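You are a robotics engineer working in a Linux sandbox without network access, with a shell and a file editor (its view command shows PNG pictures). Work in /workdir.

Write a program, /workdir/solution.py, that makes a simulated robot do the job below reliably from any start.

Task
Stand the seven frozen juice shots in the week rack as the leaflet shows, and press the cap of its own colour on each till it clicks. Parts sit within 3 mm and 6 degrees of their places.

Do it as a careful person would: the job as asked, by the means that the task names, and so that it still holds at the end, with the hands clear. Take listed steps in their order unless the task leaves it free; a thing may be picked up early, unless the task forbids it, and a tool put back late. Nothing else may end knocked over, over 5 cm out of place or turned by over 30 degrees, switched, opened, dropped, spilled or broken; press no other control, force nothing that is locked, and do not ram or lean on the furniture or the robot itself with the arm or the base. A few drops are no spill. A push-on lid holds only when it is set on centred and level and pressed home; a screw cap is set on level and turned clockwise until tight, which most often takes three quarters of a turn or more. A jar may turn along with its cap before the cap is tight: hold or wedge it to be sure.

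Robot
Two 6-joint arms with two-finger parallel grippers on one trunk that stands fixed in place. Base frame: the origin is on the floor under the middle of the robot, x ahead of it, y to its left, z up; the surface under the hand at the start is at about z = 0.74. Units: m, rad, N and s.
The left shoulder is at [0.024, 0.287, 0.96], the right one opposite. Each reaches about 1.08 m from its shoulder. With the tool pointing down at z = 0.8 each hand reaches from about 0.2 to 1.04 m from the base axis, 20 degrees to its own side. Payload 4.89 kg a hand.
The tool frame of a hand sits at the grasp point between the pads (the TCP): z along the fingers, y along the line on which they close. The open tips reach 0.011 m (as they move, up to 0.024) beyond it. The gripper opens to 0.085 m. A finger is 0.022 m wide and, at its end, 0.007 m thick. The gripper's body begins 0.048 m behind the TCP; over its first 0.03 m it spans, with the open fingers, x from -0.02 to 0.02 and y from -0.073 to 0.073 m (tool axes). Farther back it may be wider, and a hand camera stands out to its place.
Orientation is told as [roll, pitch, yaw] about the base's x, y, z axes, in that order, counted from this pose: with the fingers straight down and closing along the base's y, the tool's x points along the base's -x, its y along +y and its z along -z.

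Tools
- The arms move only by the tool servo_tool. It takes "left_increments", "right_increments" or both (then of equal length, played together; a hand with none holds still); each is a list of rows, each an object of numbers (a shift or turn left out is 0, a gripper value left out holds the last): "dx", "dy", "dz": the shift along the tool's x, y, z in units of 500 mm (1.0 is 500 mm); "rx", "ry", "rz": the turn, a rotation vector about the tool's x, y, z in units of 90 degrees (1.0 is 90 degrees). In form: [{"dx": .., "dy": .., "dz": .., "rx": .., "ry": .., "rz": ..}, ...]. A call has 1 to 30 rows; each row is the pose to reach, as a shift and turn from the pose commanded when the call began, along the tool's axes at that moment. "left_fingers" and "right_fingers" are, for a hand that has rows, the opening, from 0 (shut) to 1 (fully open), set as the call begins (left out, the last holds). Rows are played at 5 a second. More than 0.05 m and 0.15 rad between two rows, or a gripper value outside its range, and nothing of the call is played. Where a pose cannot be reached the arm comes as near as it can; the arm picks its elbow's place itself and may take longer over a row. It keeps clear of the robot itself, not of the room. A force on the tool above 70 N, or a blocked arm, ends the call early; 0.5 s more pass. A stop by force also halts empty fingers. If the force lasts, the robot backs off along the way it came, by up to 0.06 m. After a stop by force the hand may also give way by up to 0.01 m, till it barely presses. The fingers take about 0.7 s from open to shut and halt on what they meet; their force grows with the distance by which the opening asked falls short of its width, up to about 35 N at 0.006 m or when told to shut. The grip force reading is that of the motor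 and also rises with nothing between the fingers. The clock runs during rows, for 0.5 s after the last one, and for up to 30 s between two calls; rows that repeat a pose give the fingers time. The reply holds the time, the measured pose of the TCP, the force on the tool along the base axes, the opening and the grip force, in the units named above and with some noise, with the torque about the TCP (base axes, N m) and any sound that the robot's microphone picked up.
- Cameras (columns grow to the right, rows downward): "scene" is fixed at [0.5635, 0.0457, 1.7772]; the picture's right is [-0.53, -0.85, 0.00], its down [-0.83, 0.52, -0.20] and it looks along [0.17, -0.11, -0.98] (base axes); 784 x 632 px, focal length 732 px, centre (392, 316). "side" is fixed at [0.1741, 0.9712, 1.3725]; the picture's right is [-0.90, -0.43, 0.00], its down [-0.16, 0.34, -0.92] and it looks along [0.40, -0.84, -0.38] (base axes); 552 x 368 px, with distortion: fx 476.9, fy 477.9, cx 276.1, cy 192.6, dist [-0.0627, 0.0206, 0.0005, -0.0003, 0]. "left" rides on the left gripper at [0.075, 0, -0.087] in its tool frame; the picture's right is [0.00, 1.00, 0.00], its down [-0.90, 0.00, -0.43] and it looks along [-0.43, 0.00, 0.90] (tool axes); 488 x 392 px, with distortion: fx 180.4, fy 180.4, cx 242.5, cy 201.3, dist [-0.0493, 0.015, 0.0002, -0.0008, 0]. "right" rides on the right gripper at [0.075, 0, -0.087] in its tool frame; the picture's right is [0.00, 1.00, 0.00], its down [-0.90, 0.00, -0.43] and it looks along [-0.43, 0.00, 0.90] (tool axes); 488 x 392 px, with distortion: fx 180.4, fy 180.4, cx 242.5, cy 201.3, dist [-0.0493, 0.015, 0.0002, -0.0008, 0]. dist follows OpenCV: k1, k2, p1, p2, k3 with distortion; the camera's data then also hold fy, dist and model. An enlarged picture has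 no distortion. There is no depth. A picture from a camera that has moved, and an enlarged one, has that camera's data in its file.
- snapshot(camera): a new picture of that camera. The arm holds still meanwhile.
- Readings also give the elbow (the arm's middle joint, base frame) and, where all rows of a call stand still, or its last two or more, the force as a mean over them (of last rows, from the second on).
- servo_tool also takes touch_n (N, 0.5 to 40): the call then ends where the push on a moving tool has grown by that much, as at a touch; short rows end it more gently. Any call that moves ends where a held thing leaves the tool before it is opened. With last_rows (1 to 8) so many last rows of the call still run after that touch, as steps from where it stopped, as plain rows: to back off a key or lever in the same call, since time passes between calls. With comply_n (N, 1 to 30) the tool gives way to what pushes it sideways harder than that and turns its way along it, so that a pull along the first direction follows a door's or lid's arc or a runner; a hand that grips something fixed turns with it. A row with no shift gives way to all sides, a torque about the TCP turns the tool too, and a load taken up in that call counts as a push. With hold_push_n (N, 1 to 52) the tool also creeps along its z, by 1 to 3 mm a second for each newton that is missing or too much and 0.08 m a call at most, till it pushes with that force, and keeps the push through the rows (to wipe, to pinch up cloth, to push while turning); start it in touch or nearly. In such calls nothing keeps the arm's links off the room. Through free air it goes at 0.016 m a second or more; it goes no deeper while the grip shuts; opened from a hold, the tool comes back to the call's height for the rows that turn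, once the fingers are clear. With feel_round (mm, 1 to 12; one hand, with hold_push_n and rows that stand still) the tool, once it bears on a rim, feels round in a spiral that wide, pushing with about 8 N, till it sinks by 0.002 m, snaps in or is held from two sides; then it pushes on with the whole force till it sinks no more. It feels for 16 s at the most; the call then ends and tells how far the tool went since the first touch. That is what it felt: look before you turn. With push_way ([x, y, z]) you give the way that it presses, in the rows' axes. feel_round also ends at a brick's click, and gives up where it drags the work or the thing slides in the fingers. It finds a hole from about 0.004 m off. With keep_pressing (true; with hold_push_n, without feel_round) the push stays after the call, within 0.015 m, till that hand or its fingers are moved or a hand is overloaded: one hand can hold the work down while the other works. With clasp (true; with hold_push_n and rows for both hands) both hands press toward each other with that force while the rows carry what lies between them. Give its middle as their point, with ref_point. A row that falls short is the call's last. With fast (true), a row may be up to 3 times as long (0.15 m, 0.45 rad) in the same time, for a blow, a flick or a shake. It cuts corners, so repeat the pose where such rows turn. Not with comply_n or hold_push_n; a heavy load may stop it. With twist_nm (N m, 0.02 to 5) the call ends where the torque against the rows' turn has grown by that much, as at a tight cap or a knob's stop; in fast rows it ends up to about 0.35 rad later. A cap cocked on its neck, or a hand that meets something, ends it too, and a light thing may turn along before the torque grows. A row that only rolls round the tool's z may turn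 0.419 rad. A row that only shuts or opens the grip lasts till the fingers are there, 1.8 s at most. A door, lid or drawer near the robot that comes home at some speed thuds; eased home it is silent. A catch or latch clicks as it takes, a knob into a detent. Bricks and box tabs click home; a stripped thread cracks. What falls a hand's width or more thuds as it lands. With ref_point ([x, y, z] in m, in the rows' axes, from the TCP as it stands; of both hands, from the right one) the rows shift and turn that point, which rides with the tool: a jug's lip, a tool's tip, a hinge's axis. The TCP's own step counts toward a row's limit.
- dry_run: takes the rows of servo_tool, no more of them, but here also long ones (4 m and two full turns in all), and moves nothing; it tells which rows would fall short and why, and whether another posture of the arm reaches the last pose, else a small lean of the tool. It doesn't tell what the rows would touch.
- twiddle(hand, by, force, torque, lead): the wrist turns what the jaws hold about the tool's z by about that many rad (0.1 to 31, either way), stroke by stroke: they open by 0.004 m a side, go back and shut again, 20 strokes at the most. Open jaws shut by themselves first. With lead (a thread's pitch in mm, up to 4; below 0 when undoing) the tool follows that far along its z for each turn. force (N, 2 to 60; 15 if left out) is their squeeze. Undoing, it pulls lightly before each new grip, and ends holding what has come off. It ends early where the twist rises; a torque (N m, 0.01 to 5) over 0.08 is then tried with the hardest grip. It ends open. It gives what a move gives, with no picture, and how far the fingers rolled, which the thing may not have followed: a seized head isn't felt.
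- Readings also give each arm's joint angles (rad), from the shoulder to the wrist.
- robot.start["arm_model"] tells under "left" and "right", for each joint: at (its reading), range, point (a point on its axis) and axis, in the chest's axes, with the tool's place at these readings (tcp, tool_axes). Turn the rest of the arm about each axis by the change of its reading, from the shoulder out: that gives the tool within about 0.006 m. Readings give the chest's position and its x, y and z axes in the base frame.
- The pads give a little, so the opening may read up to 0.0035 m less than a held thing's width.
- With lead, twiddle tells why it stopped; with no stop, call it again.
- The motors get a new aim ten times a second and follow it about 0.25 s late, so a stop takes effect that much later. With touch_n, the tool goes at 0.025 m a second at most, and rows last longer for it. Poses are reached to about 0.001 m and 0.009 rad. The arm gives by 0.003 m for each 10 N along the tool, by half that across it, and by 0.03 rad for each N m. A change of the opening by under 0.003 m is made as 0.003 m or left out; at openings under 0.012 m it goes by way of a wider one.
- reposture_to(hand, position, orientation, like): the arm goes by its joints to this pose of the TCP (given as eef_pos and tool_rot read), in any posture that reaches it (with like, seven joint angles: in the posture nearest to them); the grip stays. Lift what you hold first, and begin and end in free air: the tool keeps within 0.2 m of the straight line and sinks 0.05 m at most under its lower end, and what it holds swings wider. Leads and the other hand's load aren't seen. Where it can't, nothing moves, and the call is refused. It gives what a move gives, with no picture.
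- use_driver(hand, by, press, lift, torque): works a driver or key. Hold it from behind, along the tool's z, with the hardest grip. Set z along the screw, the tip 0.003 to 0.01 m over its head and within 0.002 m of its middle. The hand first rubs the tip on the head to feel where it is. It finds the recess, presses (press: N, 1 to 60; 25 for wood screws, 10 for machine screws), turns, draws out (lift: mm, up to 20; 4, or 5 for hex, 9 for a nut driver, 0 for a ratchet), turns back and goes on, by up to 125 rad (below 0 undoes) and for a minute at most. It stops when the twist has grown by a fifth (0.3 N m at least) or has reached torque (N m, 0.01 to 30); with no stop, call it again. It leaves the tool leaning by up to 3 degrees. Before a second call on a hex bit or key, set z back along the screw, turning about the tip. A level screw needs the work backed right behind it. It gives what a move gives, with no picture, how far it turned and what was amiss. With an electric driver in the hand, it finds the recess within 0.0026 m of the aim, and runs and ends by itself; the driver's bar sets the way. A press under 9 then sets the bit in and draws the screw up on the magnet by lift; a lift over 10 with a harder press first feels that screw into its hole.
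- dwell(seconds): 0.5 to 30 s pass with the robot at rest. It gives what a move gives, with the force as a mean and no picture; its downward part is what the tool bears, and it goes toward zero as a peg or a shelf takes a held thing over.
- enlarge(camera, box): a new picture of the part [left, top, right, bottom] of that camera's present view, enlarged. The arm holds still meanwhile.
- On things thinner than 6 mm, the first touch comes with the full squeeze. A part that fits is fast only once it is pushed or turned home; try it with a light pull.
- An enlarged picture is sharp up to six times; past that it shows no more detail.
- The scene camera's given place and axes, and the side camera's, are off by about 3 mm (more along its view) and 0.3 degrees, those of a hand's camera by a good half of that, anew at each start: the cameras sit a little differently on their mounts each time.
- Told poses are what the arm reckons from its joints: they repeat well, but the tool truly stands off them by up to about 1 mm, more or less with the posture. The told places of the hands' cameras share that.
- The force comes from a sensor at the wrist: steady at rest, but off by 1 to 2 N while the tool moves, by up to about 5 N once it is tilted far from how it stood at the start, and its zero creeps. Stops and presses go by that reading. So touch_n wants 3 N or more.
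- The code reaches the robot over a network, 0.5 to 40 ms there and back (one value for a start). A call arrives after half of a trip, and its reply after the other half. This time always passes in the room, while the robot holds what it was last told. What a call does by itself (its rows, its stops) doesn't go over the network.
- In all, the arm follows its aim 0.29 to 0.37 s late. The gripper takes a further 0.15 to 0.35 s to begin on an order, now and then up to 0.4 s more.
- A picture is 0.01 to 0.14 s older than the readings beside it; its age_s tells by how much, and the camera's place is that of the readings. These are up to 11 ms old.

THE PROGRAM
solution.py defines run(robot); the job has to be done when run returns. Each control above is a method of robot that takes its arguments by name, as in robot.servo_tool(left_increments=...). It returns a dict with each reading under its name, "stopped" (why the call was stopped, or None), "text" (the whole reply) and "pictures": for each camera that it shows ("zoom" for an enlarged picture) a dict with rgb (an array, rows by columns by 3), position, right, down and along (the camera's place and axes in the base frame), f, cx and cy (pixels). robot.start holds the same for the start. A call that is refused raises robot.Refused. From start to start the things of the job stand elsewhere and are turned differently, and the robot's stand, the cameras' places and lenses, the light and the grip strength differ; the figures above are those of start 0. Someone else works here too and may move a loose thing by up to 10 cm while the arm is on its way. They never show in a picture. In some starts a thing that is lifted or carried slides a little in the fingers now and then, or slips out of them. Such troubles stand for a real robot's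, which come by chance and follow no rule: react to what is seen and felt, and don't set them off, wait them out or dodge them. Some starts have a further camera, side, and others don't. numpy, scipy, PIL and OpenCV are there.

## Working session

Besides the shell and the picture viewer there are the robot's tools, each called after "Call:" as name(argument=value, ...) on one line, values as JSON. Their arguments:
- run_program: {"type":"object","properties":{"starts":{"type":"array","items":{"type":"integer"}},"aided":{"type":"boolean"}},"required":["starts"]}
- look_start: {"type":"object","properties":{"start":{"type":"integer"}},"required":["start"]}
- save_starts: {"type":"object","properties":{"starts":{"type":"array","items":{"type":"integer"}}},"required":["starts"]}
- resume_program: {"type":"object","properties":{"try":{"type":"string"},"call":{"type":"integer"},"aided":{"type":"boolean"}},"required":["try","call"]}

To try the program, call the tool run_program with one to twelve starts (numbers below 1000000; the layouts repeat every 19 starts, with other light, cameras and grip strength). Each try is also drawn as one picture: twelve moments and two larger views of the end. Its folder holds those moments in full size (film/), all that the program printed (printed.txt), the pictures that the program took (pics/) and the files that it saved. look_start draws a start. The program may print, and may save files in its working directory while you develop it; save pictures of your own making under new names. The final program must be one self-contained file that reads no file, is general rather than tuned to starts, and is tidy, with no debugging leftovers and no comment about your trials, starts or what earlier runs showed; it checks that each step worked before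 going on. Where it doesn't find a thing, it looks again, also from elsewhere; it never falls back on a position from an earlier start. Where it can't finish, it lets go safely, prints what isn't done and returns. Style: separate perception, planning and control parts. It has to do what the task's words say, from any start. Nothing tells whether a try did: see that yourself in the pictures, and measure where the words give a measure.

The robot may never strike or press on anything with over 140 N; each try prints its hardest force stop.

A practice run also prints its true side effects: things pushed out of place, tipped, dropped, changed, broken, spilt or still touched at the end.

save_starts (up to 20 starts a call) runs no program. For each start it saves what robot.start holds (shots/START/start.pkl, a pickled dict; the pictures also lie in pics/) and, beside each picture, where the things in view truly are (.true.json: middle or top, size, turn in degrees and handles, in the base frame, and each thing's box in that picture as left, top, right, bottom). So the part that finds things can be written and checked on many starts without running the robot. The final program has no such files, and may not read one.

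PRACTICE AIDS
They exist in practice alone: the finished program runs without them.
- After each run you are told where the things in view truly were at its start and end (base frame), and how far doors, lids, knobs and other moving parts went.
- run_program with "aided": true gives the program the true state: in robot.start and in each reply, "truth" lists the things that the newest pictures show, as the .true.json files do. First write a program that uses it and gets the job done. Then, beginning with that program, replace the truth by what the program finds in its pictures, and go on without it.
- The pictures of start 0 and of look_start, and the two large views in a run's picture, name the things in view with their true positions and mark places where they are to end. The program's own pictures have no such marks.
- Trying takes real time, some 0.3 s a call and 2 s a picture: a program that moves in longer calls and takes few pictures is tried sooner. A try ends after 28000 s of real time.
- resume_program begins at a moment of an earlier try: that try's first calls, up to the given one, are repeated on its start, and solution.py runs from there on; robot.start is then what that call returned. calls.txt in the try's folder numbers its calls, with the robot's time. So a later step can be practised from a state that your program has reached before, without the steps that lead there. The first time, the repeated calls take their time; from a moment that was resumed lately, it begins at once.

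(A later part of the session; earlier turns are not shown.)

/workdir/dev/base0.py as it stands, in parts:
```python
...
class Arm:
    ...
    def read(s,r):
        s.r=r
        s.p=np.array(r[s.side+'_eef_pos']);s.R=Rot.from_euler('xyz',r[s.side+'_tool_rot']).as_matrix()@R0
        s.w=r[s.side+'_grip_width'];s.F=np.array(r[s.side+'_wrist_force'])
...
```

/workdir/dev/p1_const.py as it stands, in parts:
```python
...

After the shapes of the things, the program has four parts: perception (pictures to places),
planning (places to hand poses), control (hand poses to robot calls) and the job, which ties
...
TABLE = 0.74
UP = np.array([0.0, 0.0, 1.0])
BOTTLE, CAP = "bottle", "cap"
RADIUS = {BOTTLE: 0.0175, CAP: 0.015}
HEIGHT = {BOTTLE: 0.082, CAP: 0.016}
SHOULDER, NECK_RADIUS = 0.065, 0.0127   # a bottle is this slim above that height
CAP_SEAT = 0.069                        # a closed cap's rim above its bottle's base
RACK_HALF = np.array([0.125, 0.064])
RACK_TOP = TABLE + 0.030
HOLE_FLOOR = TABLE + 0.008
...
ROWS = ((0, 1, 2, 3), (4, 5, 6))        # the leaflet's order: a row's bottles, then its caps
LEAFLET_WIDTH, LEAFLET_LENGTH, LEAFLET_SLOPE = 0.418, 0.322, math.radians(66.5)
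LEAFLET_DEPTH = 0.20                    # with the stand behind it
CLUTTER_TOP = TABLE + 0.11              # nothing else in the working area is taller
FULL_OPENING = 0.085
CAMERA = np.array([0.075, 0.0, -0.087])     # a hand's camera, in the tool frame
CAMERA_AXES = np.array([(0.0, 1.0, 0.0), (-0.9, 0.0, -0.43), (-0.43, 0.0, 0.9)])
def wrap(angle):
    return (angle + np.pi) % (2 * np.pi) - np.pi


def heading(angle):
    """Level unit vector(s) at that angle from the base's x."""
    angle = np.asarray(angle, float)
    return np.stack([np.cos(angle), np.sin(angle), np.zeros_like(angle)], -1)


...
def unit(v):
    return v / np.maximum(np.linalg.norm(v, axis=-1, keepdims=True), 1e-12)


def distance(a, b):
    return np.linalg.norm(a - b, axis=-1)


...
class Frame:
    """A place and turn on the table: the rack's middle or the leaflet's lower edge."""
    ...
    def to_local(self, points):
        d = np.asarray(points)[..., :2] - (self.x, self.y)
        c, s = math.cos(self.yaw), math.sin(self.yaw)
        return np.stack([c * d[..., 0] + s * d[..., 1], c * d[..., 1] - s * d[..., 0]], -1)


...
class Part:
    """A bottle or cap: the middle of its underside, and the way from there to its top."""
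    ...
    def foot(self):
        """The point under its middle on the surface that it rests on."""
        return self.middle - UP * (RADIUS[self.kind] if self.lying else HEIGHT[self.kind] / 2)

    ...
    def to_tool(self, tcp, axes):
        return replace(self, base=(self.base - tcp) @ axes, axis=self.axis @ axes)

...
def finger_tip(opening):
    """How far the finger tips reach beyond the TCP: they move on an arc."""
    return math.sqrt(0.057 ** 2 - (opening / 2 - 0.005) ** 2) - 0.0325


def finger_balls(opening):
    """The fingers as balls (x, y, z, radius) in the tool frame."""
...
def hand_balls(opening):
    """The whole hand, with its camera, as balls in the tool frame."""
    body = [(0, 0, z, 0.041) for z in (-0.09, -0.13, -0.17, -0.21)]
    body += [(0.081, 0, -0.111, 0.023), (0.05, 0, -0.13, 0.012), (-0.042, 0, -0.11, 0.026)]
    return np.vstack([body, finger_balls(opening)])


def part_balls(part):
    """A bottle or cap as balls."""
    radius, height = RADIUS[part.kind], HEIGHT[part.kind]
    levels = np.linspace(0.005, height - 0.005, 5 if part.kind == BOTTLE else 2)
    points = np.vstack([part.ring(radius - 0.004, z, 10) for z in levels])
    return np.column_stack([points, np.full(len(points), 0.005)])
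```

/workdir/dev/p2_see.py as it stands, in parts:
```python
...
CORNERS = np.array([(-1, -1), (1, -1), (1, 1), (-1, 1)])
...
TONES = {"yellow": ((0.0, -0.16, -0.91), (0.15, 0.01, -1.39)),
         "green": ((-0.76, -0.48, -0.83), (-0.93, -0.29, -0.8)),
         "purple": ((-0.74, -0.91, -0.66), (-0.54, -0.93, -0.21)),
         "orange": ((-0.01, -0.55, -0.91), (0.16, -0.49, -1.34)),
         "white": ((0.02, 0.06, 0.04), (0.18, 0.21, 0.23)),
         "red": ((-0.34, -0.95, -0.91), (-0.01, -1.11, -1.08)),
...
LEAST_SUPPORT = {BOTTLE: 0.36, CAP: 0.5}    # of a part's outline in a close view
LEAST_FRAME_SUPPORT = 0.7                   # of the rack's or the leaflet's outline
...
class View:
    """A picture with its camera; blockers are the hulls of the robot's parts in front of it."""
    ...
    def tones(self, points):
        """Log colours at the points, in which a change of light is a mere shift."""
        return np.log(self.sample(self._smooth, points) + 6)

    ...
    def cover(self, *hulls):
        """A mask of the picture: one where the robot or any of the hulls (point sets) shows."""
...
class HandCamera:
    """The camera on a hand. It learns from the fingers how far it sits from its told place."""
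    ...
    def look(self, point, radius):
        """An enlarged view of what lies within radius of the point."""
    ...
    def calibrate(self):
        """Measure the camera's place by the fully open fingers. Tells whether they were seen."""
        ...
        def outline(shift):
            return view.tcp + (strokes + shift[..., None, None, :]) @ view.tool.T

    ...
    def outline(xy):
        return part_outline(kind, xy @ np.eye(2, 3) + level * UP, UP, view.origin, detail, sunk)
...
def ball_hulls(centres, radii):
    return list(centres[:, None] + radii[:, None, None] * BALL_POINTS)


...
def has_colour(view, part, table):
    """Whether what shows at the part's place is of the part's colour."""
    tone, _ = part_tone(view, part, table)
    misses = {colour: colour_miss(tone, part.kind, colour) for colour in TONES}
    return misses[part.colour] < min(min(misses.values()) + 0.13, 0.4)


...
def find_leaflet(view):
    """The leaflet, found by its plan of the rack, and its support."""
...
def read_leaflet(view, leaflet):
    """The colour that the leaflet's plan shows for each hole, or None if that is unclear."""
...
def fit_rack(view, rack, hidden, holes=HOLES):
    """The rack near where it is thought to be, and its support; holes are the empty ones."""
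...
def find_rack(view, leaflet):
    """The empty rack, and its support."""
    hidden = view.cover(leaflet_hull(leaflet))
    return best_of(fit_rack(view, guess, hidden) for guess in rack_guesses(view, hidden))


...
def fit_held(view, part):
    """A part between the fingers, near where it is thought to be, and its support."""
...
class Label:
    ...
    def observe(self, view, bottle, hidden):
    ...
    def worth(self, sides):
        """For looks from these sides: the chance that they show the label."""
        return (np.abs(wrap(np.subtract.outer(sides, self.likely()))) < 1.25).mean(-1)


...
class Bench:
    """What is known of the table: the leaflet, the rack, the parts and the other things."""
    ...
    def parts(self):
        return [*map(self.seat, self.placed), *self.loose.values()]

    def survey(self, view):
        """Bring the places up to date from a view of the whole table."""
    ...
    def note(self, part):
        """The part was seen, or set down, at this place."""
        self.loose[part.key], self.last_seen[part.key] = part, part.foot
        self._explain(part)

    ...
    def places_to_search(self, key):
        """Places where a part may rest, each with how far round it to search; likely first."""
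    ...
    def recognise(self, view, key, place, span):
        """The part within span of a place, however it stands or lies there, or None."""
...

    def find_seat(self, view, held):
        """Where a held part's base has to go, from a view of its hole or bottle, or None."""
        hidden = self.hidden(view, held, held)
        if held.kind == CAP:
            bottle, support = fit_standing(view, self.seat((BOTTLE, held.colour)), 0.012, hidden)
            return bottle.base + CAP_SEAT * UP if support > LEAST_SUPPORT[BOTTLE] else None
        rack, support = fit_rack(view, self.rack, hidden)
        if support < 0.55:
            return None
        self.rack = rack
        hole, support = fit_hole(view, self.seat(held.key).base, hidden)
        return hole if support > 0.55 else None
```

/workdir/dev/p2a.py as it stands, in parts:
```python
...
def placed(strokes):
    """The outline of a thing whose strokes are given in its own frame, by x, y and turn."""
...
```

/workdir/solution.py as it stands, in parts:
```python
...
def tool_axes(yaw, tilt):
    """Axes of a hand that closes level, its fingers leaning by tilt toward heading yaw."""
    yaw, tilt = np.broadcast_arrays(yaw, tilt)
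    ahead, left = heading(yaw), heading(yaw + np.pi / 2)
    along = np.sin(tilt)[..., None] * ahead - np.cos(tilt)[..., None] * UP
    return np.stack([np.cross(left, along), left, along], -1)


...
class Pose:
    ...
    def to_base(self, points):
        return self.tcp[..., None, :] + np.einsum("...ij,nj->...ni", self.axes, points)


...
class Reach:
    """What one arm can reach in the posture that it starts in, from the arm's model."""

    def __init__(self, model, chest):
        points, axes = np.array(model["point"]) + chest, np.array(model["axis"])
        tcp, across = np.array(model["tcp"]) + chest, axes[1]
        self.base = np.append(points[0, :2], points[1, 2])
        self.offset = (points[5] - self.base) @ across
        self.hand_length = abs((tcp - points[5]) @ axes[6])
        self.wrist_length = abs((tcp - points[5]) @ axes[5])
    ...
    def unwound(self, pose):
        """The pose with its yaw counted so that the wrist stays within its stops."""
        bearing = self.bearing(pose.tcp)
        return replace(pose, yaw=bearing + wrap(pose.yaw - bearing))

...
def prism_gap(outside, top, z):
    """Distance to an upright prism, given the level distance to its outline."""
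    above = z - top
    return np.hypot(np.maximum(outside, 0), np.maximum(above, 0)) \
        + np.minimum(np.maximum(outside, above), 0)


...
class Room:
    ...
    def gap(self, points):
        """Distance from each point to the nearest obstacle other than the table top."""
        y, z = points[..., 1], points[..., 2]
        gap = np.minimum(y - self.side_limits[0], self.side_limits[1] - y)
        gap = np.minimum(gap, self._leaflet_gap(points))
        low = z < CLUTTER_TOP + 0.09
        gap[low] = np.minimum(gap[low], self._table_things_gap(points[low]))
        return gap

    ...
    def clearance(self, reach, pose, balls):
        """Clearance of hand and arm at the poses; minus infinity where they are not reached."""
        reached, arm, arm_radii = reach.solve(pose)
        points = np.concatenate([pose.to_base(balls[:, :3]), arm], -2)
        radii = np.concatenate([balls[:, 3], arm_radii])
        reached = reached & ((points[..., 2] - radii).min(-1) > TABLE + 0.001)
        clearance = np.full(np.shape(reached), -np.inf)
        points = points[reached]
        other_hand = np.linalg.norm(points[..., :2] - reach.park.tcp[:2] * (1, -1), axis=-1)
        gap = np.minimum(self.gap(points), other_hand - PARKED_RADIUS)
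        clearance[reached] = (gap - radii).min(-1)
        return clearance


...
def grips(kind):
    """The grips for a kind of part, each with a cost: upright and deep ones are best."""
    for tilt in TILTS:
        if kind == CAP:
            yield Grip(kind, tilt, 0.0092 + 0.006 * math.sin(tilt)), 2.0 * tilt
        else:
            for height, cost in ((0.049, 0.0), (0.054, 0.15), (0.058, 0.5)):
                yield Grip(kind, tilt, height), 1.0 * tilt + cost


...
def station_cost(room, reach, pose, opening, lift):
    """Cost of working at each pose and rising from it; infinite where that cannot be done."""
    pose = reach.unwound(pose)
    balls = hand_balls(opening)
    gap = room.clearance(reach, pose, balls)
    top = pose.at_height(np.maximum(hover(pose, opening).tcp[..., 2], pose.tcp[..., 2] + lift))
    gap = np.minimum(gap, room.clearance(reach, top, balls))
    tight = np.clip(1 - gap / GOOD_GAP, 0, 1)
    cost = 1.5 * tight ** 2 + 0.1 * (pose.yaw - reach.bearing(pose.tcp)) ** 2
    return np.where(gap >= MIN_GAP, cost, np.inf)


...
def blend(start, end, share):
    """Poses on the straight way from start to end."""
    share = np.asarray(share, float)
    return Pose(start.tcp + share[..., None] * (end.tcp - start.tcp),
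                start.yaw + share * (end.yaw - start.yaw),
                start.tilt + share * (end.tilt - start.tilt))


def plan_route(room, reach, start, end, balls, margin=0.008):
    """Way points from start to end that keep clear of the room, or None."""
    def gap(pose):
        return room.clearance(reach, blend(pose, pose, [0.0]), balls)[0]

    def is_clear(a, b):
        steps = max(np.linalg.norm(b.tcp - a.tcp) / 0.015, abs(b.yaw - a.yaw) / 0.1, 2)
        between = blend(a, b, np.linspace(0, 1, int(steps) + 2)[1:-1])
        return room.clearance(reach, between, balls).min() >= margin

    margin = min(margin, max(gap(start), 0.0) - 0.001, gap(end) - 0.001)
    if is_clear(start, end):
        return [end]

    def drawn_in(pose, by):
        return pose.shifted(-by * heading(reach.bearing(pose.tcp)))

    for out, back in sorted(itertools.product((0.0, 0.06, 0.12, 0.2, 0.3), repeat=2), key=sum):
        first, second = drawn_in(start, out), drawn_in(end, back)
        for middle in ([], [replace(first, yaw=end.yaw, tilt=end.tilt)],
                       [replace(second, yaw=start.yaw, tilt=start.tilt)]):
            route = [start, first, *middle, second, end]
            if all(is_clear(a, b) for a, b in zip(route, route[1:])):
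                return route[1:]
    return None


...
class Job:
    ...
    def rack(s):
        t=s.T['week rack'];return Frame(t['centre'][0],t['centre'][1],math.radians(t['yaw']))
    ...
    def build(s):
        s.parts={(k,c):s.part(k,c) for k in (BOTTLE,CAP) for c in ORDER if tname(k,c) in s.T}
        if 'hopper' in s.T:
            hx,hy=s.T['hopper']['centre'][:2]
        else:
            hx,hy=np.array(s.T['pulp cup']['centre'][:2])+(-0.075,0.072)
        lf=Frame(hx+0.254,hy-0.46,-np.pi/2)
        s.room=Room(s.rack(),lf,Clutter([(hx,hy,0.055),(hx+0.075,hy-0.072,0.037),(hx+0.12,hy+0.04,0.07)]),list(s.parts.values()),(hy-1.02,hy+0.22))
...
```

```bash
cd /workdir && cat > dev/p3_plan.py <<'E'


# ======================================================================================
# Planning
# ======================================================================================

TRAVEL_TIPS = CLUTTER_TOP + 0.012   # empty fingers travel this high
CARRY_HEIGHT = {BOTTLE: CLUTTER_TOP, CAP: CLUTTER_TOP + 0.02}
MIN_GAP, GOOD_GAP = 0.002, 0.02     # clearance that is needed, and that is liked
PICK_OPENING = {BOTTLE: 0.049, CAP: 0.046}
RELEASE_OPENING = {BOTTLE: 0.043, CAP: 0.038}
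LOOK_OPENING = 0.07
YAWS = np.radians(np.arange(-180, 180, 5))
TILTS = np.radians([0, 10, 18, 26, 34, 42])
SWING_TILTS = np.radians([34, 42, 50, 58])
PARK = np.array([0.36, 0.39, 0.95])     # a resting left hand; the right one rests opposite
PARKED_RADIUS = 0.09


def tool_axes(yaw, tilt):
    """Axes of a hand that closes level, its fingers leaning by tilt toward heading yaw."""
    yaw, tilt = np.broadcast_arrays(yaw, tilt)
    ahead, left = heading(yaw), heading(yaw + np.pi / 2)
    along = np.sin(tilt)[..., None] * ahead - np.cos(tilt)[..., None] * UP
    return np.stack([np.cross(left, along), left, along], -1)


@dataclass
class Pose:
    """One hand pose, or many of them when tcp and yaw are arrays."""
    tcp: np.ndarray
    yaw: float
    tilt: float

    def __getitem__(self, index):
        return Pose(self.tcp[index], self.yaw[index], self.tilt)

    @property
    def axes(self):
        return tool_axes(self.yaw, self.tilt)

    def shifted(self, shift):
        return replace(self, tcp=self.tcp + shift)

    def at_height(self, z):
        return self.shifted(np.multiply.outer(z - self.tcp[..., 2], UP))

    def to_base(self, points):
        return self.tcp[..., None, :] + np.einsum("...ij,nj->...ni", self.axes, points)


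class Reach:
    """What one arm can reach in the posture that it starts in, from the arm's model."""

    def __init__(self, model, chest):
        points, axes = np.array(model["point"]) + chest, np.array(model["axis"])
        tcp, across = np.array(model["tcp"]) + chest, axes[1]
        self.base = np.append(points[0, :2], points[1, 2])
        self.offset = (points[5] - self.base) @ across
        self.hand_length = abs((tcp - points[5]) @ axes[6])
        self.wrist_length = abs((tcp - points[5]) @ axes[5])
        self.links = [np.linalg.norm(np.cross(points[j] - points[i], across))
                      for i, j in ((1, 3), (3, 4))]
        self.park = Pose(PARK * (1, np.sign(self.base[1]), 1), 0.0, 0.0)

    def bearing(self, point):
        return bearing(point - self.base)

    def unwound(self, pose):
        """The pose with its yaw counted so that the wrist stays within its stops."""
        outward = self.bearing(pose.tcp)
        return replace(pose, yaw=outward + wrap(pose.yaw - outward))

    def solve(self, pose):
        """Whether the poses are reached, and the wrist, forearm and elbow there as balls."""
        axes = pose.axes
        wrist = pose.tcp - self.hand_length * axes[..., 2]
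        out = distance(wrist[..., :2], self.base[:2])
        swing = self.bearing(wrist) - np.arcsin(np.clip(self.offset / out, -1, 1))
        ahead, across = heading(swing), heading(swing + np.pi / 2)
        link = unit(np.cross(axes[..., 2], across))
        knuckle = wrist - self.wrist_length * link
        forearm_end = knuckle - self.offset * across
        span = forearm_end - self.base
        stretch = np.linalg.norm(span, axis=-1)
        roll = np.arccos(np.clip(-(axes[..., 0] * link).sum(-1), -1, 1))
        reached = ((stretch < sum(self.links) - 0.012) & ((span * ahead).sum(-1) > 0.1)
                   & (stretch > 0.2) & (roll < math.radians(163))
                   & (np.abs(pose.yaw - swing) < math.radians(170)))
        upper, lower = self.links
        cosine = (upper ** 2 + stretch ** 2 - lower ** 2) / (2 * upper * stretch)
        rise = np.arctan2(span[..., 2], (span * ahead).sum(-1)) + np.arccos(np.clip(cosine, -1, 1))
        elbow = self.base + upper * (np.cos(rise)[..., None] * ahead + np.sin(rise)[..., None] * UP)
        points = np.stack([wrist, knuckle, forearm_end, (forearm_end + elbow) / 2, elbow], -2)
        return reached, points, np.array([0.062, 0.065, 0.06, 0.05, 0.075])

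    def hulls(self, pose):
        """The hand and forearm at a pose, as the hulls that hide things from a camera."""
        balls, (_, points, radii) = hand_balls(FULL_OPENING), self.solve(pose)
        joints = ball_hulls(points, radii + 0.015)
        return [*ball_hulls(pose.to_base(balls[:, :3]), balls[:, 3] + 0.004),
                *map(np.vstack, zip(joints, joints[1:]))]


def prism_gap(outside, top, z):
    """Distance to an upright prism, given the level distance to its outline."""
    above = z - top
    return (np.hypot(np.maximum(outside, 0), np.maximum(above, 0))
            + np.minimum(np.maximum(outside, above), 0))


def box_outside(local, half):
    over = np.abs(local) - half
    return np.linalg.norm(np.maximum(over, 0), axis=-1) + np.minimum(over.max(-1), 0)


class Room:
    """Everything on the bench that the robot has to stay clear of, but for the spared parts."""

    def __init__(self, bench, *spared):
        self.rack, self.leaflet, self.clutter = bench.rack, bench.leaflet, bench.clutter
        self.parts = [part for part in bench.parts if part.key not in spared]
        sideways = [place[1] for place in bench.last_seen.values()]
        self.right_limit = min(-0.56, min(sideways, default=0.0) - 0.09)
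        self.left_limit = max(0.55, max(sideways, default=0.0) + 0.22)

    def gap(self, points):
        """Distance from each point to the nearest obstacle other than the table top."""
        y, z = points[..., 1], points[..., 2]
        gap = np.minimum(y - self.right_limit, self.left_limit - y)
        gap = np.minimum(gap, self._leaflet_gap(points))
        low = z < CLUTTER_TOP + 0.09
        gap[low] = np.minimum(gap[low], self._table_things_gap(points[low]))
        return gap

    def _leaflet_gap(self, points):
        local, z = self.leaflet.to_local(points), points[..., 2] - TABLE
        sine, cosine = math.sin(LEAFLET_SLOPE), math.cos(LEAFLET_SLOPE)
        front = np.maximum(z * cosine - local[..., 1] * sine, z - LEAFLET_LENGTH * sine)
        board = prism_gap(np.abs(local[..., 0]) - LEAFLET_WIDTH / 2, 0.0, front)
        return np.minimum(board - 0.005, LEAFLET_DEPTH - local[..., 1])

    def _table_things_gap(self, points):
        z = points[:, 2]
        gap = prism_gap(box_outside(self.rack.to_local(points), RACK_HALF), RACK_TOP, z)
        gap = np.minimum(gap, prism_gap(self.clutter.distance(points), CLUTTER_TOP, z))
        for part in self.parts:
            d = points - part.base
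            along = d @ part.axis
            out = np.sqrt(np.maximum((d * d).sum(-1) - along ** 2, 0))
            pieces = ((RADIUS[CAP], HEIGHT[CAP]),) if part.kind == CAP else (
                (RADIUS[BOTTLE], SHOULDER), (NECK_RADIUS, HEIGHT[BOTTLE]))
            for radius, top in pieces:
                gap = np.minimum(gap, prism_gap(out - radius, top / 2, np.abs(along - top / 2)))
        return gap

    def clearance(self, reach, pose, balls):
        """Clearance of hand and arm at the poses; minus infinity where they are not reached."""
        reached, arm, arm_radii = reach.solve(pose)
        points = np.concatenate([pose.to_base(balls[:, :3]), arm], -2)
        radii = np.concatenate([balls[:, 3], arm_radii])
        reached = reached & ((points[..., 2] - radii).min(-1) > TABLE + 0.001)
        clearance = np.full(np.shape(reached), -np.inf)
        points = points[reached]
        other_hand = distance(points[..., :2], reach.park.tcp[:2] * (1, -1))
        gap = np.minimum(self.gap(points), other_hand - PARKED_RADIUS)
        clearance[reached] = (gap - radii).min(-1)
        return clearance


def hover(pose, opening):
    """The pose raised, if need be, till the finger tips are at travelling height."""
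    tips = finger_tip(opening) * np.cos(pose.tilt) + 0.011 * np.abs(np.sin(pose.tilt))
    return pose.at_height(np.maximum(pose.tcp[..., 2], TRAVEL_TIPS + tips))


def lift_of(part):
    """How far a part is raised for carrying."""
    return CARRY_HEIGHT[part.kind] - part.foot[2]


def station_cost(room, reach, pose, opening, lift=0.0):
    """Cost of working at each pose and rising from it; infinite where that cannot be done."""
    pose, balls = reach.unwound(pose), hand_balls(opening)
    top = hover(pose.shifted(lift * UP), opening)
    gap = np.minimum(room.clearance(reach, pose, balls), room.clearance(reach, top, balls))
    tight = np.clip(1 - gap / GOOD_GAP, 0, 1)
    cost = 1.5 * tight ** 2 + 0.1 * (pose.yaw - reach.bearing(pose.tcp)) ** 2
    return np.where(gap >= MIN_GAP, cost, np.inf)


# ---- Looks ---------------------------------------------------------------------------

def in_sight(room, poses, point):
    """Whether a hand's camera sees the point from each pose, past the hand and the room."""
    ray = unit(np.einsum("ni,nij->nj", point - poses.tcp, poses.axes) - CAMERA)
    right, down, along = CAMERA_AXES @ ray.T
    balls = finger_balls(LOOK_OPENING)
    ways = balls[:, :3] - CAMERA
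    apart = np.arccos(ray @ unit(ways).T) - balls[:, 3] / np.linalg.norm(ways, axis=1)
    eyes = poses.to_base(CAMERA[None])
    line = eyes + np.linspace(0, 0.9, 10)[:, None] * (point - eyes)
    return ((np.abs(right) < 0.8 * along) & (down > -0.65 * along) & (down < 0.15 * along)
            & (apart.min(1) > 0.13) & (room.gap(line).min(1) > 0.004))


def plan_look(room, reaches, point, worth=np.zeros_like, busy=None):
    """A hand's side and pose for a look down at a point, or None.

    worth rates the sides from which the camera may look. The busy hand is liked.
    """
    sides, swivels, ranges = (grid.ravel() for grid in np.meshgrid(
        YAWS[::3], np.radians([-80, -40, 0, 40, 80]), (0.09, 0.115)))
    eyes = point * (1, 1, 0) + ranges[:, None] * heading(sides)
    best, least = None, np.inf
    for (side, reach), tilt in itertools.product(reaches.items(), (0.0, 0.3, 0.6)):
        poses = Pose(eyes, sides + np.pi + swivels, tilt)
        poses = hover(poses.shifted(-poses.axes @ CAMERA), LOOK_OPENING)
        costs = 0.5 * np.abs(swivels) + tilt - 5 * worth(sides) + 0.5 * (side != busy)
        fair = np.flatnonzero(in_sight(room, poses, point) & (costs < least))
        costs = costs[fair] + station_cost(room, reach, poses[fair], LOOK_OPENING)
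        if costs.min(initial=np.inf) < least:
            best, least = (side, poses[fair[costs.argmin()]]), costs.min()
    return best


# ---- Picks and places ----------------------------------------------------------------

@dataclass
class Grip:
    """How the pads hold a part that stands: the hand's tilt, and how high they take it."""
    kind: str
    tilt: float
    height: float

    def poses(self, middle, yaws, lean=0.0):
        """The hand on a part with this middle, whose top leans toward the hand's heading."""
        axes = math.cos(lean) * UP + math.sin(lean) * heading(yaws)
        depth = finger_tip(2 * RADIUS[self.kind]) - (0.009 if self.kind == BOTTLE else 0.006)
        held_at = middle + (self.height - HEIGHT[self.kind] / 2) * axes
        tilt = self.tilt - lean
        return Pose(held_at - depth * tool_axes(yaws, tilt)[..., 2], yaws, tilt)


def grips(kind, tilts):
    """The grips for a kind of part, each with a cost: upright and deep ones are best."""
    for tilt in tilts:
        if kind == CAP:
            yield Grip(kind, tilt, 0.0092 + 0.006 * abs(math.sin(tilt))), 2.0 * abs(tilt)
        else:
            for height, cost in ((0.049, 0.0), (0.054, 0.15), (0.058, 0.5)):
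                yield Grip(kind, tilt, height), abs(tilt) + cost


@dataclass
class Hop:
    """One pick and place: the hand, its poses at both ends, and the part as it then rests."""
    side: str
    pick: Pose
    place: Pose
    goal: Part
    cost: float

    @property
    def turn(self):
        return wrap(self.place.yaw - self.pick.yaw)


def cheapest_hop(room, reaches, part, goal, choices):
    """The best hop, or None, among choices of (picks, places, the cost of each such pair)."""
    best = None
    for (picks, places, costs), (side, reach) in itertools.product(choices, reaches.items()):
        least = best.cost if best else np.inf
        if costs.min() >= least:
            continue
        costs = costs + station_cost(room, reach, picks, PICK_OPENING[part.kind],
                                     lift_of(part))[:, None]
        if costs.min() >= least:
            continue
        costs = costs + station_cost(room, reach, places, RELEASE_OPENING[part.kind], lift_of(goal))
        i, j = np.unravel_index(costs.argmin(), costs.shape)
        if costs[i, j] < least:
            best = Hop(side, picks[i], places[j], goal, costs[i, j])
    return best


def plan_hop(room, reaches, part, base, turn=None, slack=0.0):
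    """The best way to stand an upright part on base, or None.

    turn is the angle by which the part has to turn on the way (None: any will do).
    With slack, a hop may miss that angle, at a cost of slack for each radian.
    """
    goal, miss = replace(part, base=base), np.abs(wrap(np.subtract.outer(YAWS, YAWS)))
    if turn is None:
        pairing = 0.05 * miss
    else:
        pairing = slack * miss if slack else np.where(miss < 1e-6, 0.0, np.inf)
    choices = [(grip.poses(part.middle, YAWS), grip.poses(goal.middle, YAWS + (turn or 0.0)),
                cost + pairing) for grip, cost in grips(part.kind, TILTS)]
    return cheapest_hop(room, reaches, part, goal, choices)


def plan_swing(room, reaches, part, spot):
    """The best way to set a fallen part on spot a quarter turn nearer to upright, or None."""
    height = HEIGHT[part.kind] / 2 if part.lying else RADIUS[part.kind]
    middle, choices = spot + height * UP, []
    for way in (1, -1):
        for grip, _ in grips(part.kind, way * SWING_TILTS):
            if part.lying:
                yaws = bearing(way * part.axis[None])
                picks, places = (grip.poses(part.middle, yaws, way * np.pi / 2),
                                 grip.poses(middle, YAWS))
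            else:
                picks, places = (grip.poses(part.middle, YAWS),
                                 grip.poses(middle, YAWS, way * np.pi / 2))
            steepest = max(abs(picks.tilt), abs(places.tilt))
            turns = np.abs(wrap(np.subtract.outer(picks.yaw, places.yaw)))
            choices.append((picks, places, 2 * steepest + 10 * grip.height + 0.1 * turns))
    hop = cheapest_hop(room, reaches, part, Part(*part.key, spot), choices)
    if hop:
        axis = hop.place.axes @ (part.axis @ hop.pick.axes)
        hop.goal = Part(*part.key, middle - HEIGHT[part.kind] / 2 * axis, axis)
    return hop


def free_spot(room, near):
    """A free place on the table that both hands reach: roomy, and near the given point."""
    x, y = np.meshgrid(np.arange(0.48, 0.76, 0.02), np.arange(-0.24, 0.25, 0.02))
    spots = np.column_stack([x.ravel(), y.ravel(), np.full(x.size, TABLE)])
    room_round = np.minimum(room.gap(spots + 0.01 * UP), 0.085)
    return spots[np.argmax(room_round - 0.1 * distance(spots, near))]


def plan_next_hop(room, reaches, part, seat, turn):
    """The hop to the seat if that goes well, else the first of two by way of a free spot."""
    direct = plan_hop(room, reaches, part, seat, turn)
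    if direct and direct.cost < 2.0:
        return direct
    first = plan_hop(room, reaches, part, free_spot(room, (part.base + seat) / 2), turn, slack=0.5)
    if not (first and direct):
        return first or direct
    second = plan_hop(room, reaches, first.goal, seat, turn and turn - first.turn)
    return first if second and max(first.cost, second.cost) + 0.8 < direct.cost else direct


def plan_press(room, reaches, cap):
    """A hand's side and pose whose shut finger tips touch the middle of a cap's top, or None."""
    choices = []
    for (side, reach), tilt in itertools.product(reaches.items(), TILTS):
        lowest = np.array([0.009 if tilt else 0.0, 0.0, finger_tip(0.0)])
        poses = Pose(cap.base + HEIGHT[CAP] * UP - tool_axes(YAWS, tilt) @ lowest, YAWS, tilt)
        costs = 2 * tilt + station_cost(room, reach, poses, 0.0)
        choices.append((costs.min(), side, poses[costs.argmin()]))
    cost, side, pose = min(choices, key=lambda choice: choice[0])
    return (side, pose) if np.isfinite(cost) else None


# ---- Routes --------------------------------------------------------------------------

def blend(start, end, share):
    """Poses on the straight way from start to end."""
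    share = np.asarray(share, float)
    return Pose(start.tcp + share[..., None] * (end.tcp - start.tcp),
                start.yaw + share * (end.yaw - start.yaw),
                start.tilt + share * (end.tilt - start.tilt))


def plan_route(room, reach, start, end, balls):
    """Way points from start to end that keep clear of the room, or None."""
    at_ends = room.clearance(reach, blend(start, end, (0.0, 1.0)), balls)
    margin = min(0.009, max(at_ends[0], 0.0), at_ends[1]) - 0.001

    def is_clear(a, b):
        steps = max(distance(b.tcp, a.tcp) / 0.015, abs(b.yaw - a.yaw) / 0.1, 2)
        between = blend(a, b, np.linspace(0, 1, int(steps) + 2)[1:-1])
        return room.clearance(reach, between, balls).min() >= margin

    def drawn_in(pose, by):
        return pose.shifted(-by * heading(reach.bearing(pose.tcp)))

    if np.isinf(margin):
        return None
    if is_clear(start, end):
        return [end]
    for rise in (0.0, 0.03):
        for out, back in sorted(itertools.product((0.0, 0.06, 0.12, 0.2, 0.3), repeat=2), key=sum):
            first = drawn_in(start, out).shifted(rise * UP)
            second = drawn_in(end, back).shifted(rise * UP)
            for middle in ([], [replace(first, yaw=end.yaw, tilt=end.tilt)],
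                           [replace(second, yaw=start.yaw, tilt=start.tilt)]):
                route = [start, first, *middle, second, end]
                if all(is_clear(a, b) for a, b in zip(route, route[1:])):
                    return route[1:]
    return None
E
cat > dev/p4_ctrl.py <<'E'


# ======================================================================================
# Control
# ======================================================================================

HAND_DOWN = np.diag([-1.0, 1.0, -1.0])      # tool axes from which the orientation is counted
ROW_SHIFT, ROW_TURN, MAX_ROWS = 0.045, 0.135, 30


class Hand:
    """One arm with its gripper: moves it through poses and keeps its last readings."""

    def __init__(self, robot, side):
        self.robot, self.side = robot, side
        self.reach = Reach(robot.start["arm_model"][side], np.array(robot.start["chest position"]))
        self.shut = False       # whether the fingers were last told to shut
        self.clicks = 0         # how many snaps and clicks its moves have made
        self._read(robot.start)
        self._trust_readings()

    def _read(self, reply):
        side = self.side
        self.tcp = np.array(reply[f"{side}_eef_pos"])
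        self.axes = Rotation.from_euler("xyz", reply[f"{side}_tool_rot"]).as_matrix() @ HAND_DOWN
        self.opening = reply[f"{side}_grip_width"]
        self.stopped = reply["stopped"]
        self.clicks += sum("heard" in line and ("snap" in line or "click" in line)
                           for line in reply["text"].splitlines())

    def _trust_readings(self):
        """Take the measured pose as the commanded one."""
        left, along = self.axes[:, 1], self.axes[:, 2]
        yaw = math.atan2(-left[0], left[1])
        tilt = math.atan2(along @ heading(yaw), -along[2])
        self.pose = self.reach.unwound(Pose(self.tcp.copy(), yaw, tilt))
        self._aim_axes = self.axes.copy()

    def _play(self, poses, opening=None, **options):
        """One servo call through the poses. Tells whether it ran to its end."""
        rows = []
        for pose in poses:
            shift = self._aim_axes.T @ (pose.tcp - self.pose.tcp) / 0.5
            turn = Rotation.from_matrix(self._aim_axes.T @ pose.axes).as_rotvec() / (np.pi / 2)
            rows.append(dict(zip(("dx", "dy", "dz", "rx", "ry", "rz"),
                                 map(float, (*shift, *turn)))))
        options[f"{self.side}_increments"] = rows
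        if opening is not None:
            options[f"{self.side}_fingers"] = float(opening / FULL_OPENING)
            self.shut = opening == 0
        self._read(self.robot.servo_tool(**options))
        self.pose, self._aim_axes = poses[-1], poses[-1].axes
        if self.stopped or "hold_push_n" in options:
            self._trust_readings()
        return not self.stopped

    @property
    def holding(self):
        return self.shut and self.opening > 0.02

    def move(self, route, opening=None, pace=1.0):
        """Go through the way points, starting and stopping softly. Tells whether it got through."""
        poses, start = [], self.pose
        for end in route:
            turn = abs(end.yaw - start.yaw) + abs(end.tilt - start.tilt)
            length = max(distance(end.tcp, start.tcp) / ROW_SHIFT, turn / ROW_TURN) / pace
            if length > 1e-3:
                steps = np.ones(math.ceil(length) + (length > 1))
                steps[[0, -1]] = 0.5
                poses += [blend(start, end, share) for share in np.cumsum(steps) / steps.sum()]
            start = end
        poses.append(start)
        size = math.ceil(len(poses) / math.ceil(len(poses) / MAX_ROWS))
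        return all(self._play(poses[i:i + size], opening) for i in range(0, len(poses), size))

    def shift(self, by, pace=0.5):
        return self.move([self.pose.shifted(by)], pace=pace)

    def miss(self, point, target):
        """The way from a point of the tool frame to the target, by the readings."""
        return target - self.tcp - self.axes @ point

    def centre(self, point, target):
        """Bring a point of the tool frame right over or under the target."""
        for _ in range(3):
            miss = self.miss(point, target) * (1, 1, 0)
            if np.linalg.norm(miss) < 0.0005 or not self.shift(miss):
                break

    def lower(self, by, touch=4.0):
        """Go straight down gently. Tells whether it got there without touching anything."""
        end, rows = self.pose.shifted(-by * UP), np.clip(math.ceil(by / 0.004), 1, MAX_ROWS)
        return self._play([blend(self.pose, end, (row + 1) / rows) for row in range(rows)],
                          touch_n=touch)

    def set_fingers(self, opening):
        self._play([self.pose] * 4, opening)

    def push_down(self, force, **options):
        """Creep down till the push has that force."""
        way = (-UP @ self._aim_axes).tolist()
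        self._play([self.pose] * 10, hold_push_n=force, push_way=way, **options)

    def relax(self):
        """Stop pressing: aim at where the hand is."""
        self.move([self.pose.at_height(self.tcp[2])], pace=0.2)
E
cat > dev/p5_job.py <<'E'


# ======================================================================================
# The job
# ======================================================================================

ROUNDS, TRIES = 3, 4        # a part that resists waits for the others of its step
LABEL_DOUBT, LABEL_SLACK = math.radians(6), math.radians(5)
RIM_HEIGHT = {BOTTLE: RACK_TOP - HOLE_FLOOR, CAP: HEIGHT[BOTTLE] - CAP_SEAT}    # above the seat


class Setback(Exception):
    """A step did not work out."""


def name(key):
    return f"{key[1]} {key[0]}"


class Job:
    def __init__(self, robot):
        self.robot = robot
        self.hands = {side: Hand(robot, side) for side in ("left", "right")}
        self.reaches = {side: hand.reach for side, hand in self.hands.items()}
        self.cameras = {side: HandCamera(robot, hand) for side, hand in self.hands.items()}
        self.scene_correction = np.zeros(3)
        self.bench = None
        self.busy = None        # the hand that is away from its rest; only one is at a time

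    # ---- The steps of the leaflet ----------------------------------------------------

    def do(self):
        self.prepare()
        for _ in range(2):
            for row, kind in itertools.product(ROWS, (BOTTLE, CAP)):
                self.do_step([(kind, self.bench.colours[hole]) for hole in row])
            if self.review():
                break

    def do_step(self, keys):
        for key in keys * ROUNDS:
            for _ in range(TRIES if key[0] == BOTTLE or (BOTTLE, key[1]) in self.bench.placed else 0):
                if key in self.bench.placed:
                    break
                try:
                    self.bench.survey(self.overview())
                    self.advance(key)
                except (Setback, self.robot.Refused) as setback:
                    print(f"{name(key)}: {setback}")
                self.rest()

    def advance(self, key):
        """Find a part, and bring it to its seat or a step nearer to it."""
        bench = self.bench
        part, seat = self.locate(key), bench.seat(key).base
        if part.kind == CAP and part.upright and distance(part.base, seat) < 0.008:
            return self.press_with_finger_tips(part)
        room = Room(bench, key, *([(BOTTLE, part.colour)] if part.kind == CAP and False else []))
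        if not part.upright:
            hop = plan_swing(room, self.reaches, part, free_spot(room, part.base))
        elif part.label and part.label.doubt > LABEL_DOUBT:
            hop = plan_hop(room, self.reaches, part, free_spot(room, part.base),
                           np.pi - part.label.way, slack=0.5)
        else:
            turn = part.label and bench.front - part.label.way
            hop = plan_next_hop(room, self.reaches, part, seat, turn)
        if hop is None:
            raise Setback("there is no room to take it")
        self.carry_out(hop, part, to_seat=hop.goal.base is seat)

    def review(self):
        """Check that the capped bottles all still stand in the rack. Tells whether they do."""
        bench, view = self.bench, self.overview()
        bench.survey(view)
        doubtful = [key for key in bench.placed if not bench.shows_seated(view, key)]
        for key in doubtful:
            try:
                seat = bench.seat(key)
                if not bench.confirm(self.look_at(seat.middle, 0.05, key), seat, 0.006):
                    bench.placed -= {key, (CAP, key[1])}
            except Setback as setback:
                print(f"{name(key)}: {setback}")
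        self.rest()
        return all(key in bench.placed for key in doubtful)

    def report(self):
        keys = itertools.product((BOTTLE, CAP), TONES)
        undone = [name(key) for key in keys if not (self.bench and key in self.bench.placed)]
        print(f"Not in place: {', '.join(undone)}." if undone
              else "All seven shots stand in the rack with their caps on.")

    # ---- Looking ---------------------------------------------------------------------

    def overview(self):
        picture = self.robot.snapshot(camera="scene")["pictures"]["scene"]
        arms = [hull for hand in self.hands.values() for hull in hand.reach.hulls(hand.pose)]
        return View(picture, self.scene_correction, arms)

    def wide_views(self):
        """Views of the whole working area: from above, then from each raised hand."""
        yield self.overview()
        yield self.overview()
        for side, hand in self.hands.items():
            raised = hand.reach.park.shifted(0.12 * UP)
            hand.move([raised, Pose(raised.tcp * (1.7, 0.2, 1), 0.0, 0.4)], FULL_OPENING)
            view = self.cameras[side].look(hand.tcp, 1.0)
            hand.move([raised, hand.reach.park])
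            yield view

    def prepare(self):
        """Rest the hands, read the leaflet, and find the rack as the hands' cameras see it."""
        for side, hand in self.hands.items():
            hand.move([hand.reach.park.at_height(hand.tcp[2]), hand.reach.park], FULL_OPENING)
            if not self.cameras[side].calibrate():
                self.cameras[side].calibrate()
        for view in self.wide_views():
            leaflet, leaflet_support = find_leaflet(view)
            colours, (rack, rack_support) = read_leaflet(view, leaflet), find_rack(view, leaflet)
            if colours and min(leaflet_support, rack_support) > LEAST_FRAME_SUPPORT:
                break
        else:
            raise Setback("the leaflet and the rack were not both found")
        self.bench = Bench(leaflet, rack, colours)
        self.bench.survey(view)
        view = self.look_at(rack.to_base((0, 0), RACK_TOP + 0.02), 0.12)
        near, support = fit_rack(view, rack, view.cover(*map(part_hull, self.bench.parts)))
        self.rest()
        if support > LEAST_FRAME_SUPPORT:
            dx, dy, _ = self.scene_correction = np.array([near.x - rack.x, near.y - rack.y, 0.0])
            self.bench = Bench(Frame(leaflet.x + dx, leaflet.y + dy, leaflet.yaw), near, colours)

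    def look_at(self, point, radius, key=None, worth=np.zeros_like):
        """Bring a hand's camera over a point and take a view of it."""
        room = Room(self.bench, key)
        plan = plan_look(room, self.reaches, point, worth, self.busy and self.busy.side)
        if plan is None:
            raise Setback("no hand can get a look at it")
        side, pose = plan
        self.go(self.hands[side], pose, LOOK_OPENING)
        return self.cameras[side].look(point, radius)

    def locate(self, key):
        """Find a part with a hand's camera: its place, how it lies, and a bottle's label."""
        bench = self.bench
        for place, span in bench.places_to_search(key):
            try:
                view = self.look_at(place + HEIGHT[key[0]] / 2 * UP, 0.035 + span, key)
            except Setback:
                continue
            part = bench.recognise(view, key, place, span)
            if part:
                break
            bench.loose.pop(key, None)
        else:
            raise Setback("it was not found")
        bench.note(part)
        if part.kind == CAP and part.lying:
            return self.look_again(part, lambda sides: np.abs(heading(sides) @ part.axis))
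        for _ in range(3):
            if part.label and part.upright and part.label.doubt > LABEL_DOUBT:
                part = self.look_again(part, part.label.worth)
        return part

    def look_again(self, part, worth):
        view = self.look_at(part.middle, 0.045, part.key, worth)
        part = self.bench.recognise(view, part.key, part.foot, 0.008)
        if part is None:
            raise Setback("it is no longer where it was")
        self.bench.note(part)
        return part

    def confirm(self, hand, part, span):
        """The part as the hand's camera shows it now, close to where it is thought to be."""
        view = self.cameras[hand.side].look(part.middle, 0.05)
        seen = self.bench.confirm(view, part, span)
        if seen is None:
            raise Setback("it is not where it should be")
        return seen

    # ---- Moving ----------------------------------------------------------------------

    def go(self, hand, pose, opening=None, held=None):
        """Travel to a pose clear of everything, with the fingers so open or holding a part."""
        if self.busy is not hand:
            self.rest()
        self.busy, pose = hand, hand.reach.unwound(pose)
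        balls = hand_balls(opening or hand.opening)
        if held:
            balls = np.vstack([balls, part_balls(held)])
        route = plan_route(Room(self.bench), hand.reach, hand.pose, pose, balls)
        if route is None:
            raise Setback("there is no clear way to it")
        if not hand.move(route, opening, 0.7 if held else 1.0):
            raise Setback(f"the arm was stopped ({hand.stopped})")
        if distance(hand.tcp, pose.tcp) > 0.006:
            raise Setback("the arm fell short")

    def rest(self):
        """Take the busy hand, empty, up from where it works and back to its rest."""
        hand, self.busy = self.busy, None
        if hand is None:
            return
        if hand.holding:
            hand.set_fingers(hand.opening + 0.009)
        hand.move([hover(hand.pose, hand.opening)], pace=0.6)
        park = hand.reach.park
        route = plan_route(Room(self.bench), hand.reach, hand.pose, park, hand_balls(hand.opening))
        inward = -0.12 * heading(hand.reach.bearing(hand.tcp)) + 0.03 * UP
        hand.move(route or [hand.pose.shifted(inward), park])

    # ---- Picking and placing ---------------------------------------------------------

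    def carry_out(self, hop, part, to_seat):
        """Take a part and place it. One that cannot be placed goes back to where it was."""
        hand, bench = self.hands[hop.side], self.bench
        part = self.take(hand, part, hop.pick)
        taken_at, held = hand.pose, part.to_tool(hand.tcp, hand.axes)
        del bench.loose[part.key]
        try:
            self.carry(hand, held, hop.place.shifted(lift_of(hop.goal) * UP), lift_of(part))
            if part.label:
                part.label.turn(hop.turn)
            if to_seat:
                self.seat(hand, held)
            else:
                self.set_down(hand, held, hop.place)
                bench.note(replace(hop.goal, label=hop.goal.upright and part.label or None))
        except Setback:
            if hand.holding:
                self.put_back(hand, held, taken_at, lift_of(part))
            elif hand.shut:
                bench.last_seen[part.key] = held.to_base(hand.tcp, hand.axes).middle
                raise Setback("it slipped out of the fingers") from None
            raise

    def take(self, hand, part, pose):
        """Close the fingers on a part, looking on the way. Gives the part as last seen."""
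        opening = PICK_OPENING[part.kind]
        self.go(hand, hover(pose, opening), opening)
        seen = self.confirm(hand, part, 0.012)
        if distance(seen.middle, part.middle) > 0.005:
            raise Setback("it was moved")
        grasp = part.to_tool(pose.tcp, pose.axes).middle
        hand.centre(grasp, seen.middle)
        if not hand.lower(-hand.miss(grasp, seen.middle)[2]):
            raise Setback("the fingers met something on their way down")
        seen = self.confirm(hand, seen, 0.005)
        if np.linalg.norm(hand.miss(grasp, seen.middle)[:2]) > 0.0015:
            hand.centre(grasp, seen.middle)
        hand.set_fingers(0.0)
        if abs(hand.opening - 2 * RADIUS[part.kind]) > 0.003:
            hand.set_fingers(opening)
            raise Setback("the fingers did not close on it")
        closing = hand.axes[:, 1]
        return replace(seen, base=seen.base + closing * ((hand.tcp - seen.middle) @ closing))

    def carry(self, hand, held, pose, lift):
        if not hand.shift(lift * UP, pace=0.6):
            raise Setback("it could not be lifted")
        self.go(hand, pose, held=held)
        if not hand.holding:
            raise Setback("the hand is empty")

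    def set_down(self, hand, held, pose):
        """Lower the held part to the table, with the hand at about that pose, and let go."""
        hand.lower(hand.tcp[2] - pose.tcp[2] + 0.005)
        if not hand.holding or hand.tcp[2] > pose.tcp[2] + 0.008:
            raise Setback("something is in the way of setting it down")
        hand.set_fingers(PICK_OPENING[held.kind])

    def put_back(self, hand, held, taken_at, lift):
        """Set the held part down where it was taken, or else on a free spot."""
        part, raised = held.to_base(taken_at.tcp, taken_at.axes), taken_at.tcp[2] + lift
        for spot in (part.foot, free_spot(Room(self.bench), part.foot)):
            pose = taken_at.shifted(spot - part.foot)
            try:
                self.carry(hand, held, pose.at_height(raised), max(raised - hand.tcp[2], 0.0))
                self.set_down(hand, held, pose)
                return self.bench.note(replace(part, base=part.base + spot - part.foot, label=None))
            except Setback as setback:
                print(f"{name(held.key)}: {setback}")
                if not hand.holding:
                    return
        hand.lower(hand.tcp[2] - TABLE)

    def seat(self, hand, held):
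        """From above its seat: put the held part in, press a cap home, let go and check."""
        above, clicks = hand.pose, hand.clicks
        for _ in range(3):
            held, target = self.line_up(hand, held)
            if self.insert(hand, held, target):
                break
            if not (hand.holding and hand.move([hand.pose.at_height(above.tcp[2])], pace=0.5)):
                raise Setback("it was lost at its seat")
        else:
            raise Setback("it does not go in")
        for depth in (0.011, 0.004, 0.004) if held.kind == CAP else ():
            if hand.clicks > clicks or not hand.shift(-depth * UP, pace=0.06):
                break
        hand.relax()
        hand.set_fingers(RELEASE_OPENING[held.kind])
        hand.move([hover(hand.pose, hand.opening)], pace=0.6)
        self.bench.note(part := replace(held, base=target, axis=UP))
        self.accept(self.confirm(hand, part, 0.005), clicked=hand.clicks > clicks)

    def line_up(self, hand, held):
        """Look at the held part and its seat. Gives both, with a label turned to the front."""
        bench = self.bench
        between = (held.to_base(hand.tcp, hand.axes).middle + bench.seat(held.key).middle) / 2
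        view = self.cameras[hand.side].look(between, 0.085)
        part, support = fit_held(view, held.to_base(view.tcp, view.tool))
        if support < LEAST_SUPPORT[held.kind]:
            raise Setback("it does not sit right in the fingers")
        target = bench.find_seat(view, part)
        if target is None:
            raise Setback("its seat is not where it was")
        if part.label:
            part.label.observe(view, part, view.cover())
            turn = np.clip(wrap(bench.front - part.label.way), -0.1, 0.1)
            if abs(turn) > 0.025:
                hand.move([replace(hand.pose, yaw=hand.pose.yaw + turn)])
                part.label.turn(turn)
        return part.to_tool(view.tcp, view.tool), target

    def insert(self, hand, held, target):
        """Lower the held part till it rests at the target. Tells whether it does."""
        def height():
            return -hand.miss(held.base, target)[2]

        over = hand.pose.shifted(hand.miss(held.base, target) * (1, 1, 0))
        hand.move([over, over.shifted((RIM_HEIGHT[held.kind] + 0.01 - height()) * UP)], pace=0.5)
        hand.centre(held.base, target)
        for touch in (5.0, 8.0):
            if hand.holding and height() > 0.0045:
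                hand.lower(height() + 0.005, touch)
        if hand.holding and abs(height() - RIM_HEIGHT[held.kind]) < 0.005:
            hand.push_down(8.0, feel_round=4)
        return hand.holding and height() <= 0.0045

    def press_with_finger_tips(self, cap):
        """Press home a cap that rests on its bottle."""
        plan = plan_press(Room(self.bench, cap.key, (BOTTLE, cap.colour)), self.reaches, cap)
        if plan is None:
            raise Setback("there is no room to press it")
        hand, pose = self.hands[plan[0]], plan[1]
        clicks = hand.clicks
        self.go(hand, hover(pose, 0.0), 0.0)
        if hand.lower(hand.tcp[2] - pose.tcp[2] + 0.005, touch=5.0):
            raise Setback("the finger tips did not meet it")
        hand.push_down(30.0)
        hand.shift(0.015 * UP)
        hand.lower(0.015, touch=4.0)
        home = hand.clicks > clicks or hand.tcp[2] < pose.tcp[2] + 0.0008
        hand.move([hover(pose, 0.0)], LOOK_OPENING, pace=0.6)
        self.accept(self.confirm(hand, cap, 0.005), clicked=home)

    def accept(self, part, clicked):
        """Count a part that was seen in its seat as placed, unless something is amiss."""
        if part.kind == CAP and not clicked:
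            raise Setback("it did not click")
        if part.label and abs(wrap(part.label.way - self.bench.front)) > LABEL_SLACK:
            raise Setback("its label does not face the front")
        del self.bench.loose[part.key]
        self.bench.placed.add(part.key)


def run(robot):
    job = Job(robot)
    try:
        job.do()
    except (Setback, robot.Refused) as setback:
        print(f"Stopped: {setback}")
    job.rest()
    job.report()
E
python3 - <<'E'
s=open('/workdir/dev/p2_see.py').read()
s=s.replace('''    def find_seat(self, view, held):''','''    def shows_seated(self, view, key):
        """Whether a view of the whole table shows a placed part, or the cap on it, in its seat."""
        top = self.seat((CAP, key[1]) if (CAP, key[1]) in self.placed else key)
        return has_colour(view, top, np.median(view.tones(self.rack.to_base(
            (RACK_HALF + 0.03) * np.vstack([CORNERS, np.eye(2), -np.eye(2)]), TABLE)), 0))

    def find_seat(self, view, held):''')
open('/workdir/dev/p2_see.py','w').write(s)
s=open('/workdir/dev/p5_job.py').read()
s=s.replace("Room(bench, key, *([(BOTTLE, part.colour)] if part.kind == CAP and False else []))","Room(bench, key)")
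open('/workdir/dev/p5_job.py','w').write(s)
E
cat > dev/build.sh <<'E'
#!/bin/bash
# usage: build.sh [hook files]
cd /workdir && cat dev/p1_const.py dev/p2_see.py dev/p3_plan.py dev/p4_ctrl.py dev/p5_job.py > final.py && cat final.py "$@" > solution.py && python3 -c "import ast;ast.parse(open('solution.py').read())" && wc -l solution.py
E
chmod +x dev/build.sh; dev/build.sh; python3 -m pyflakes final.py 2>&1 | head
```

```text
1765 solution.py
python3.13: No module named pyflakes
```

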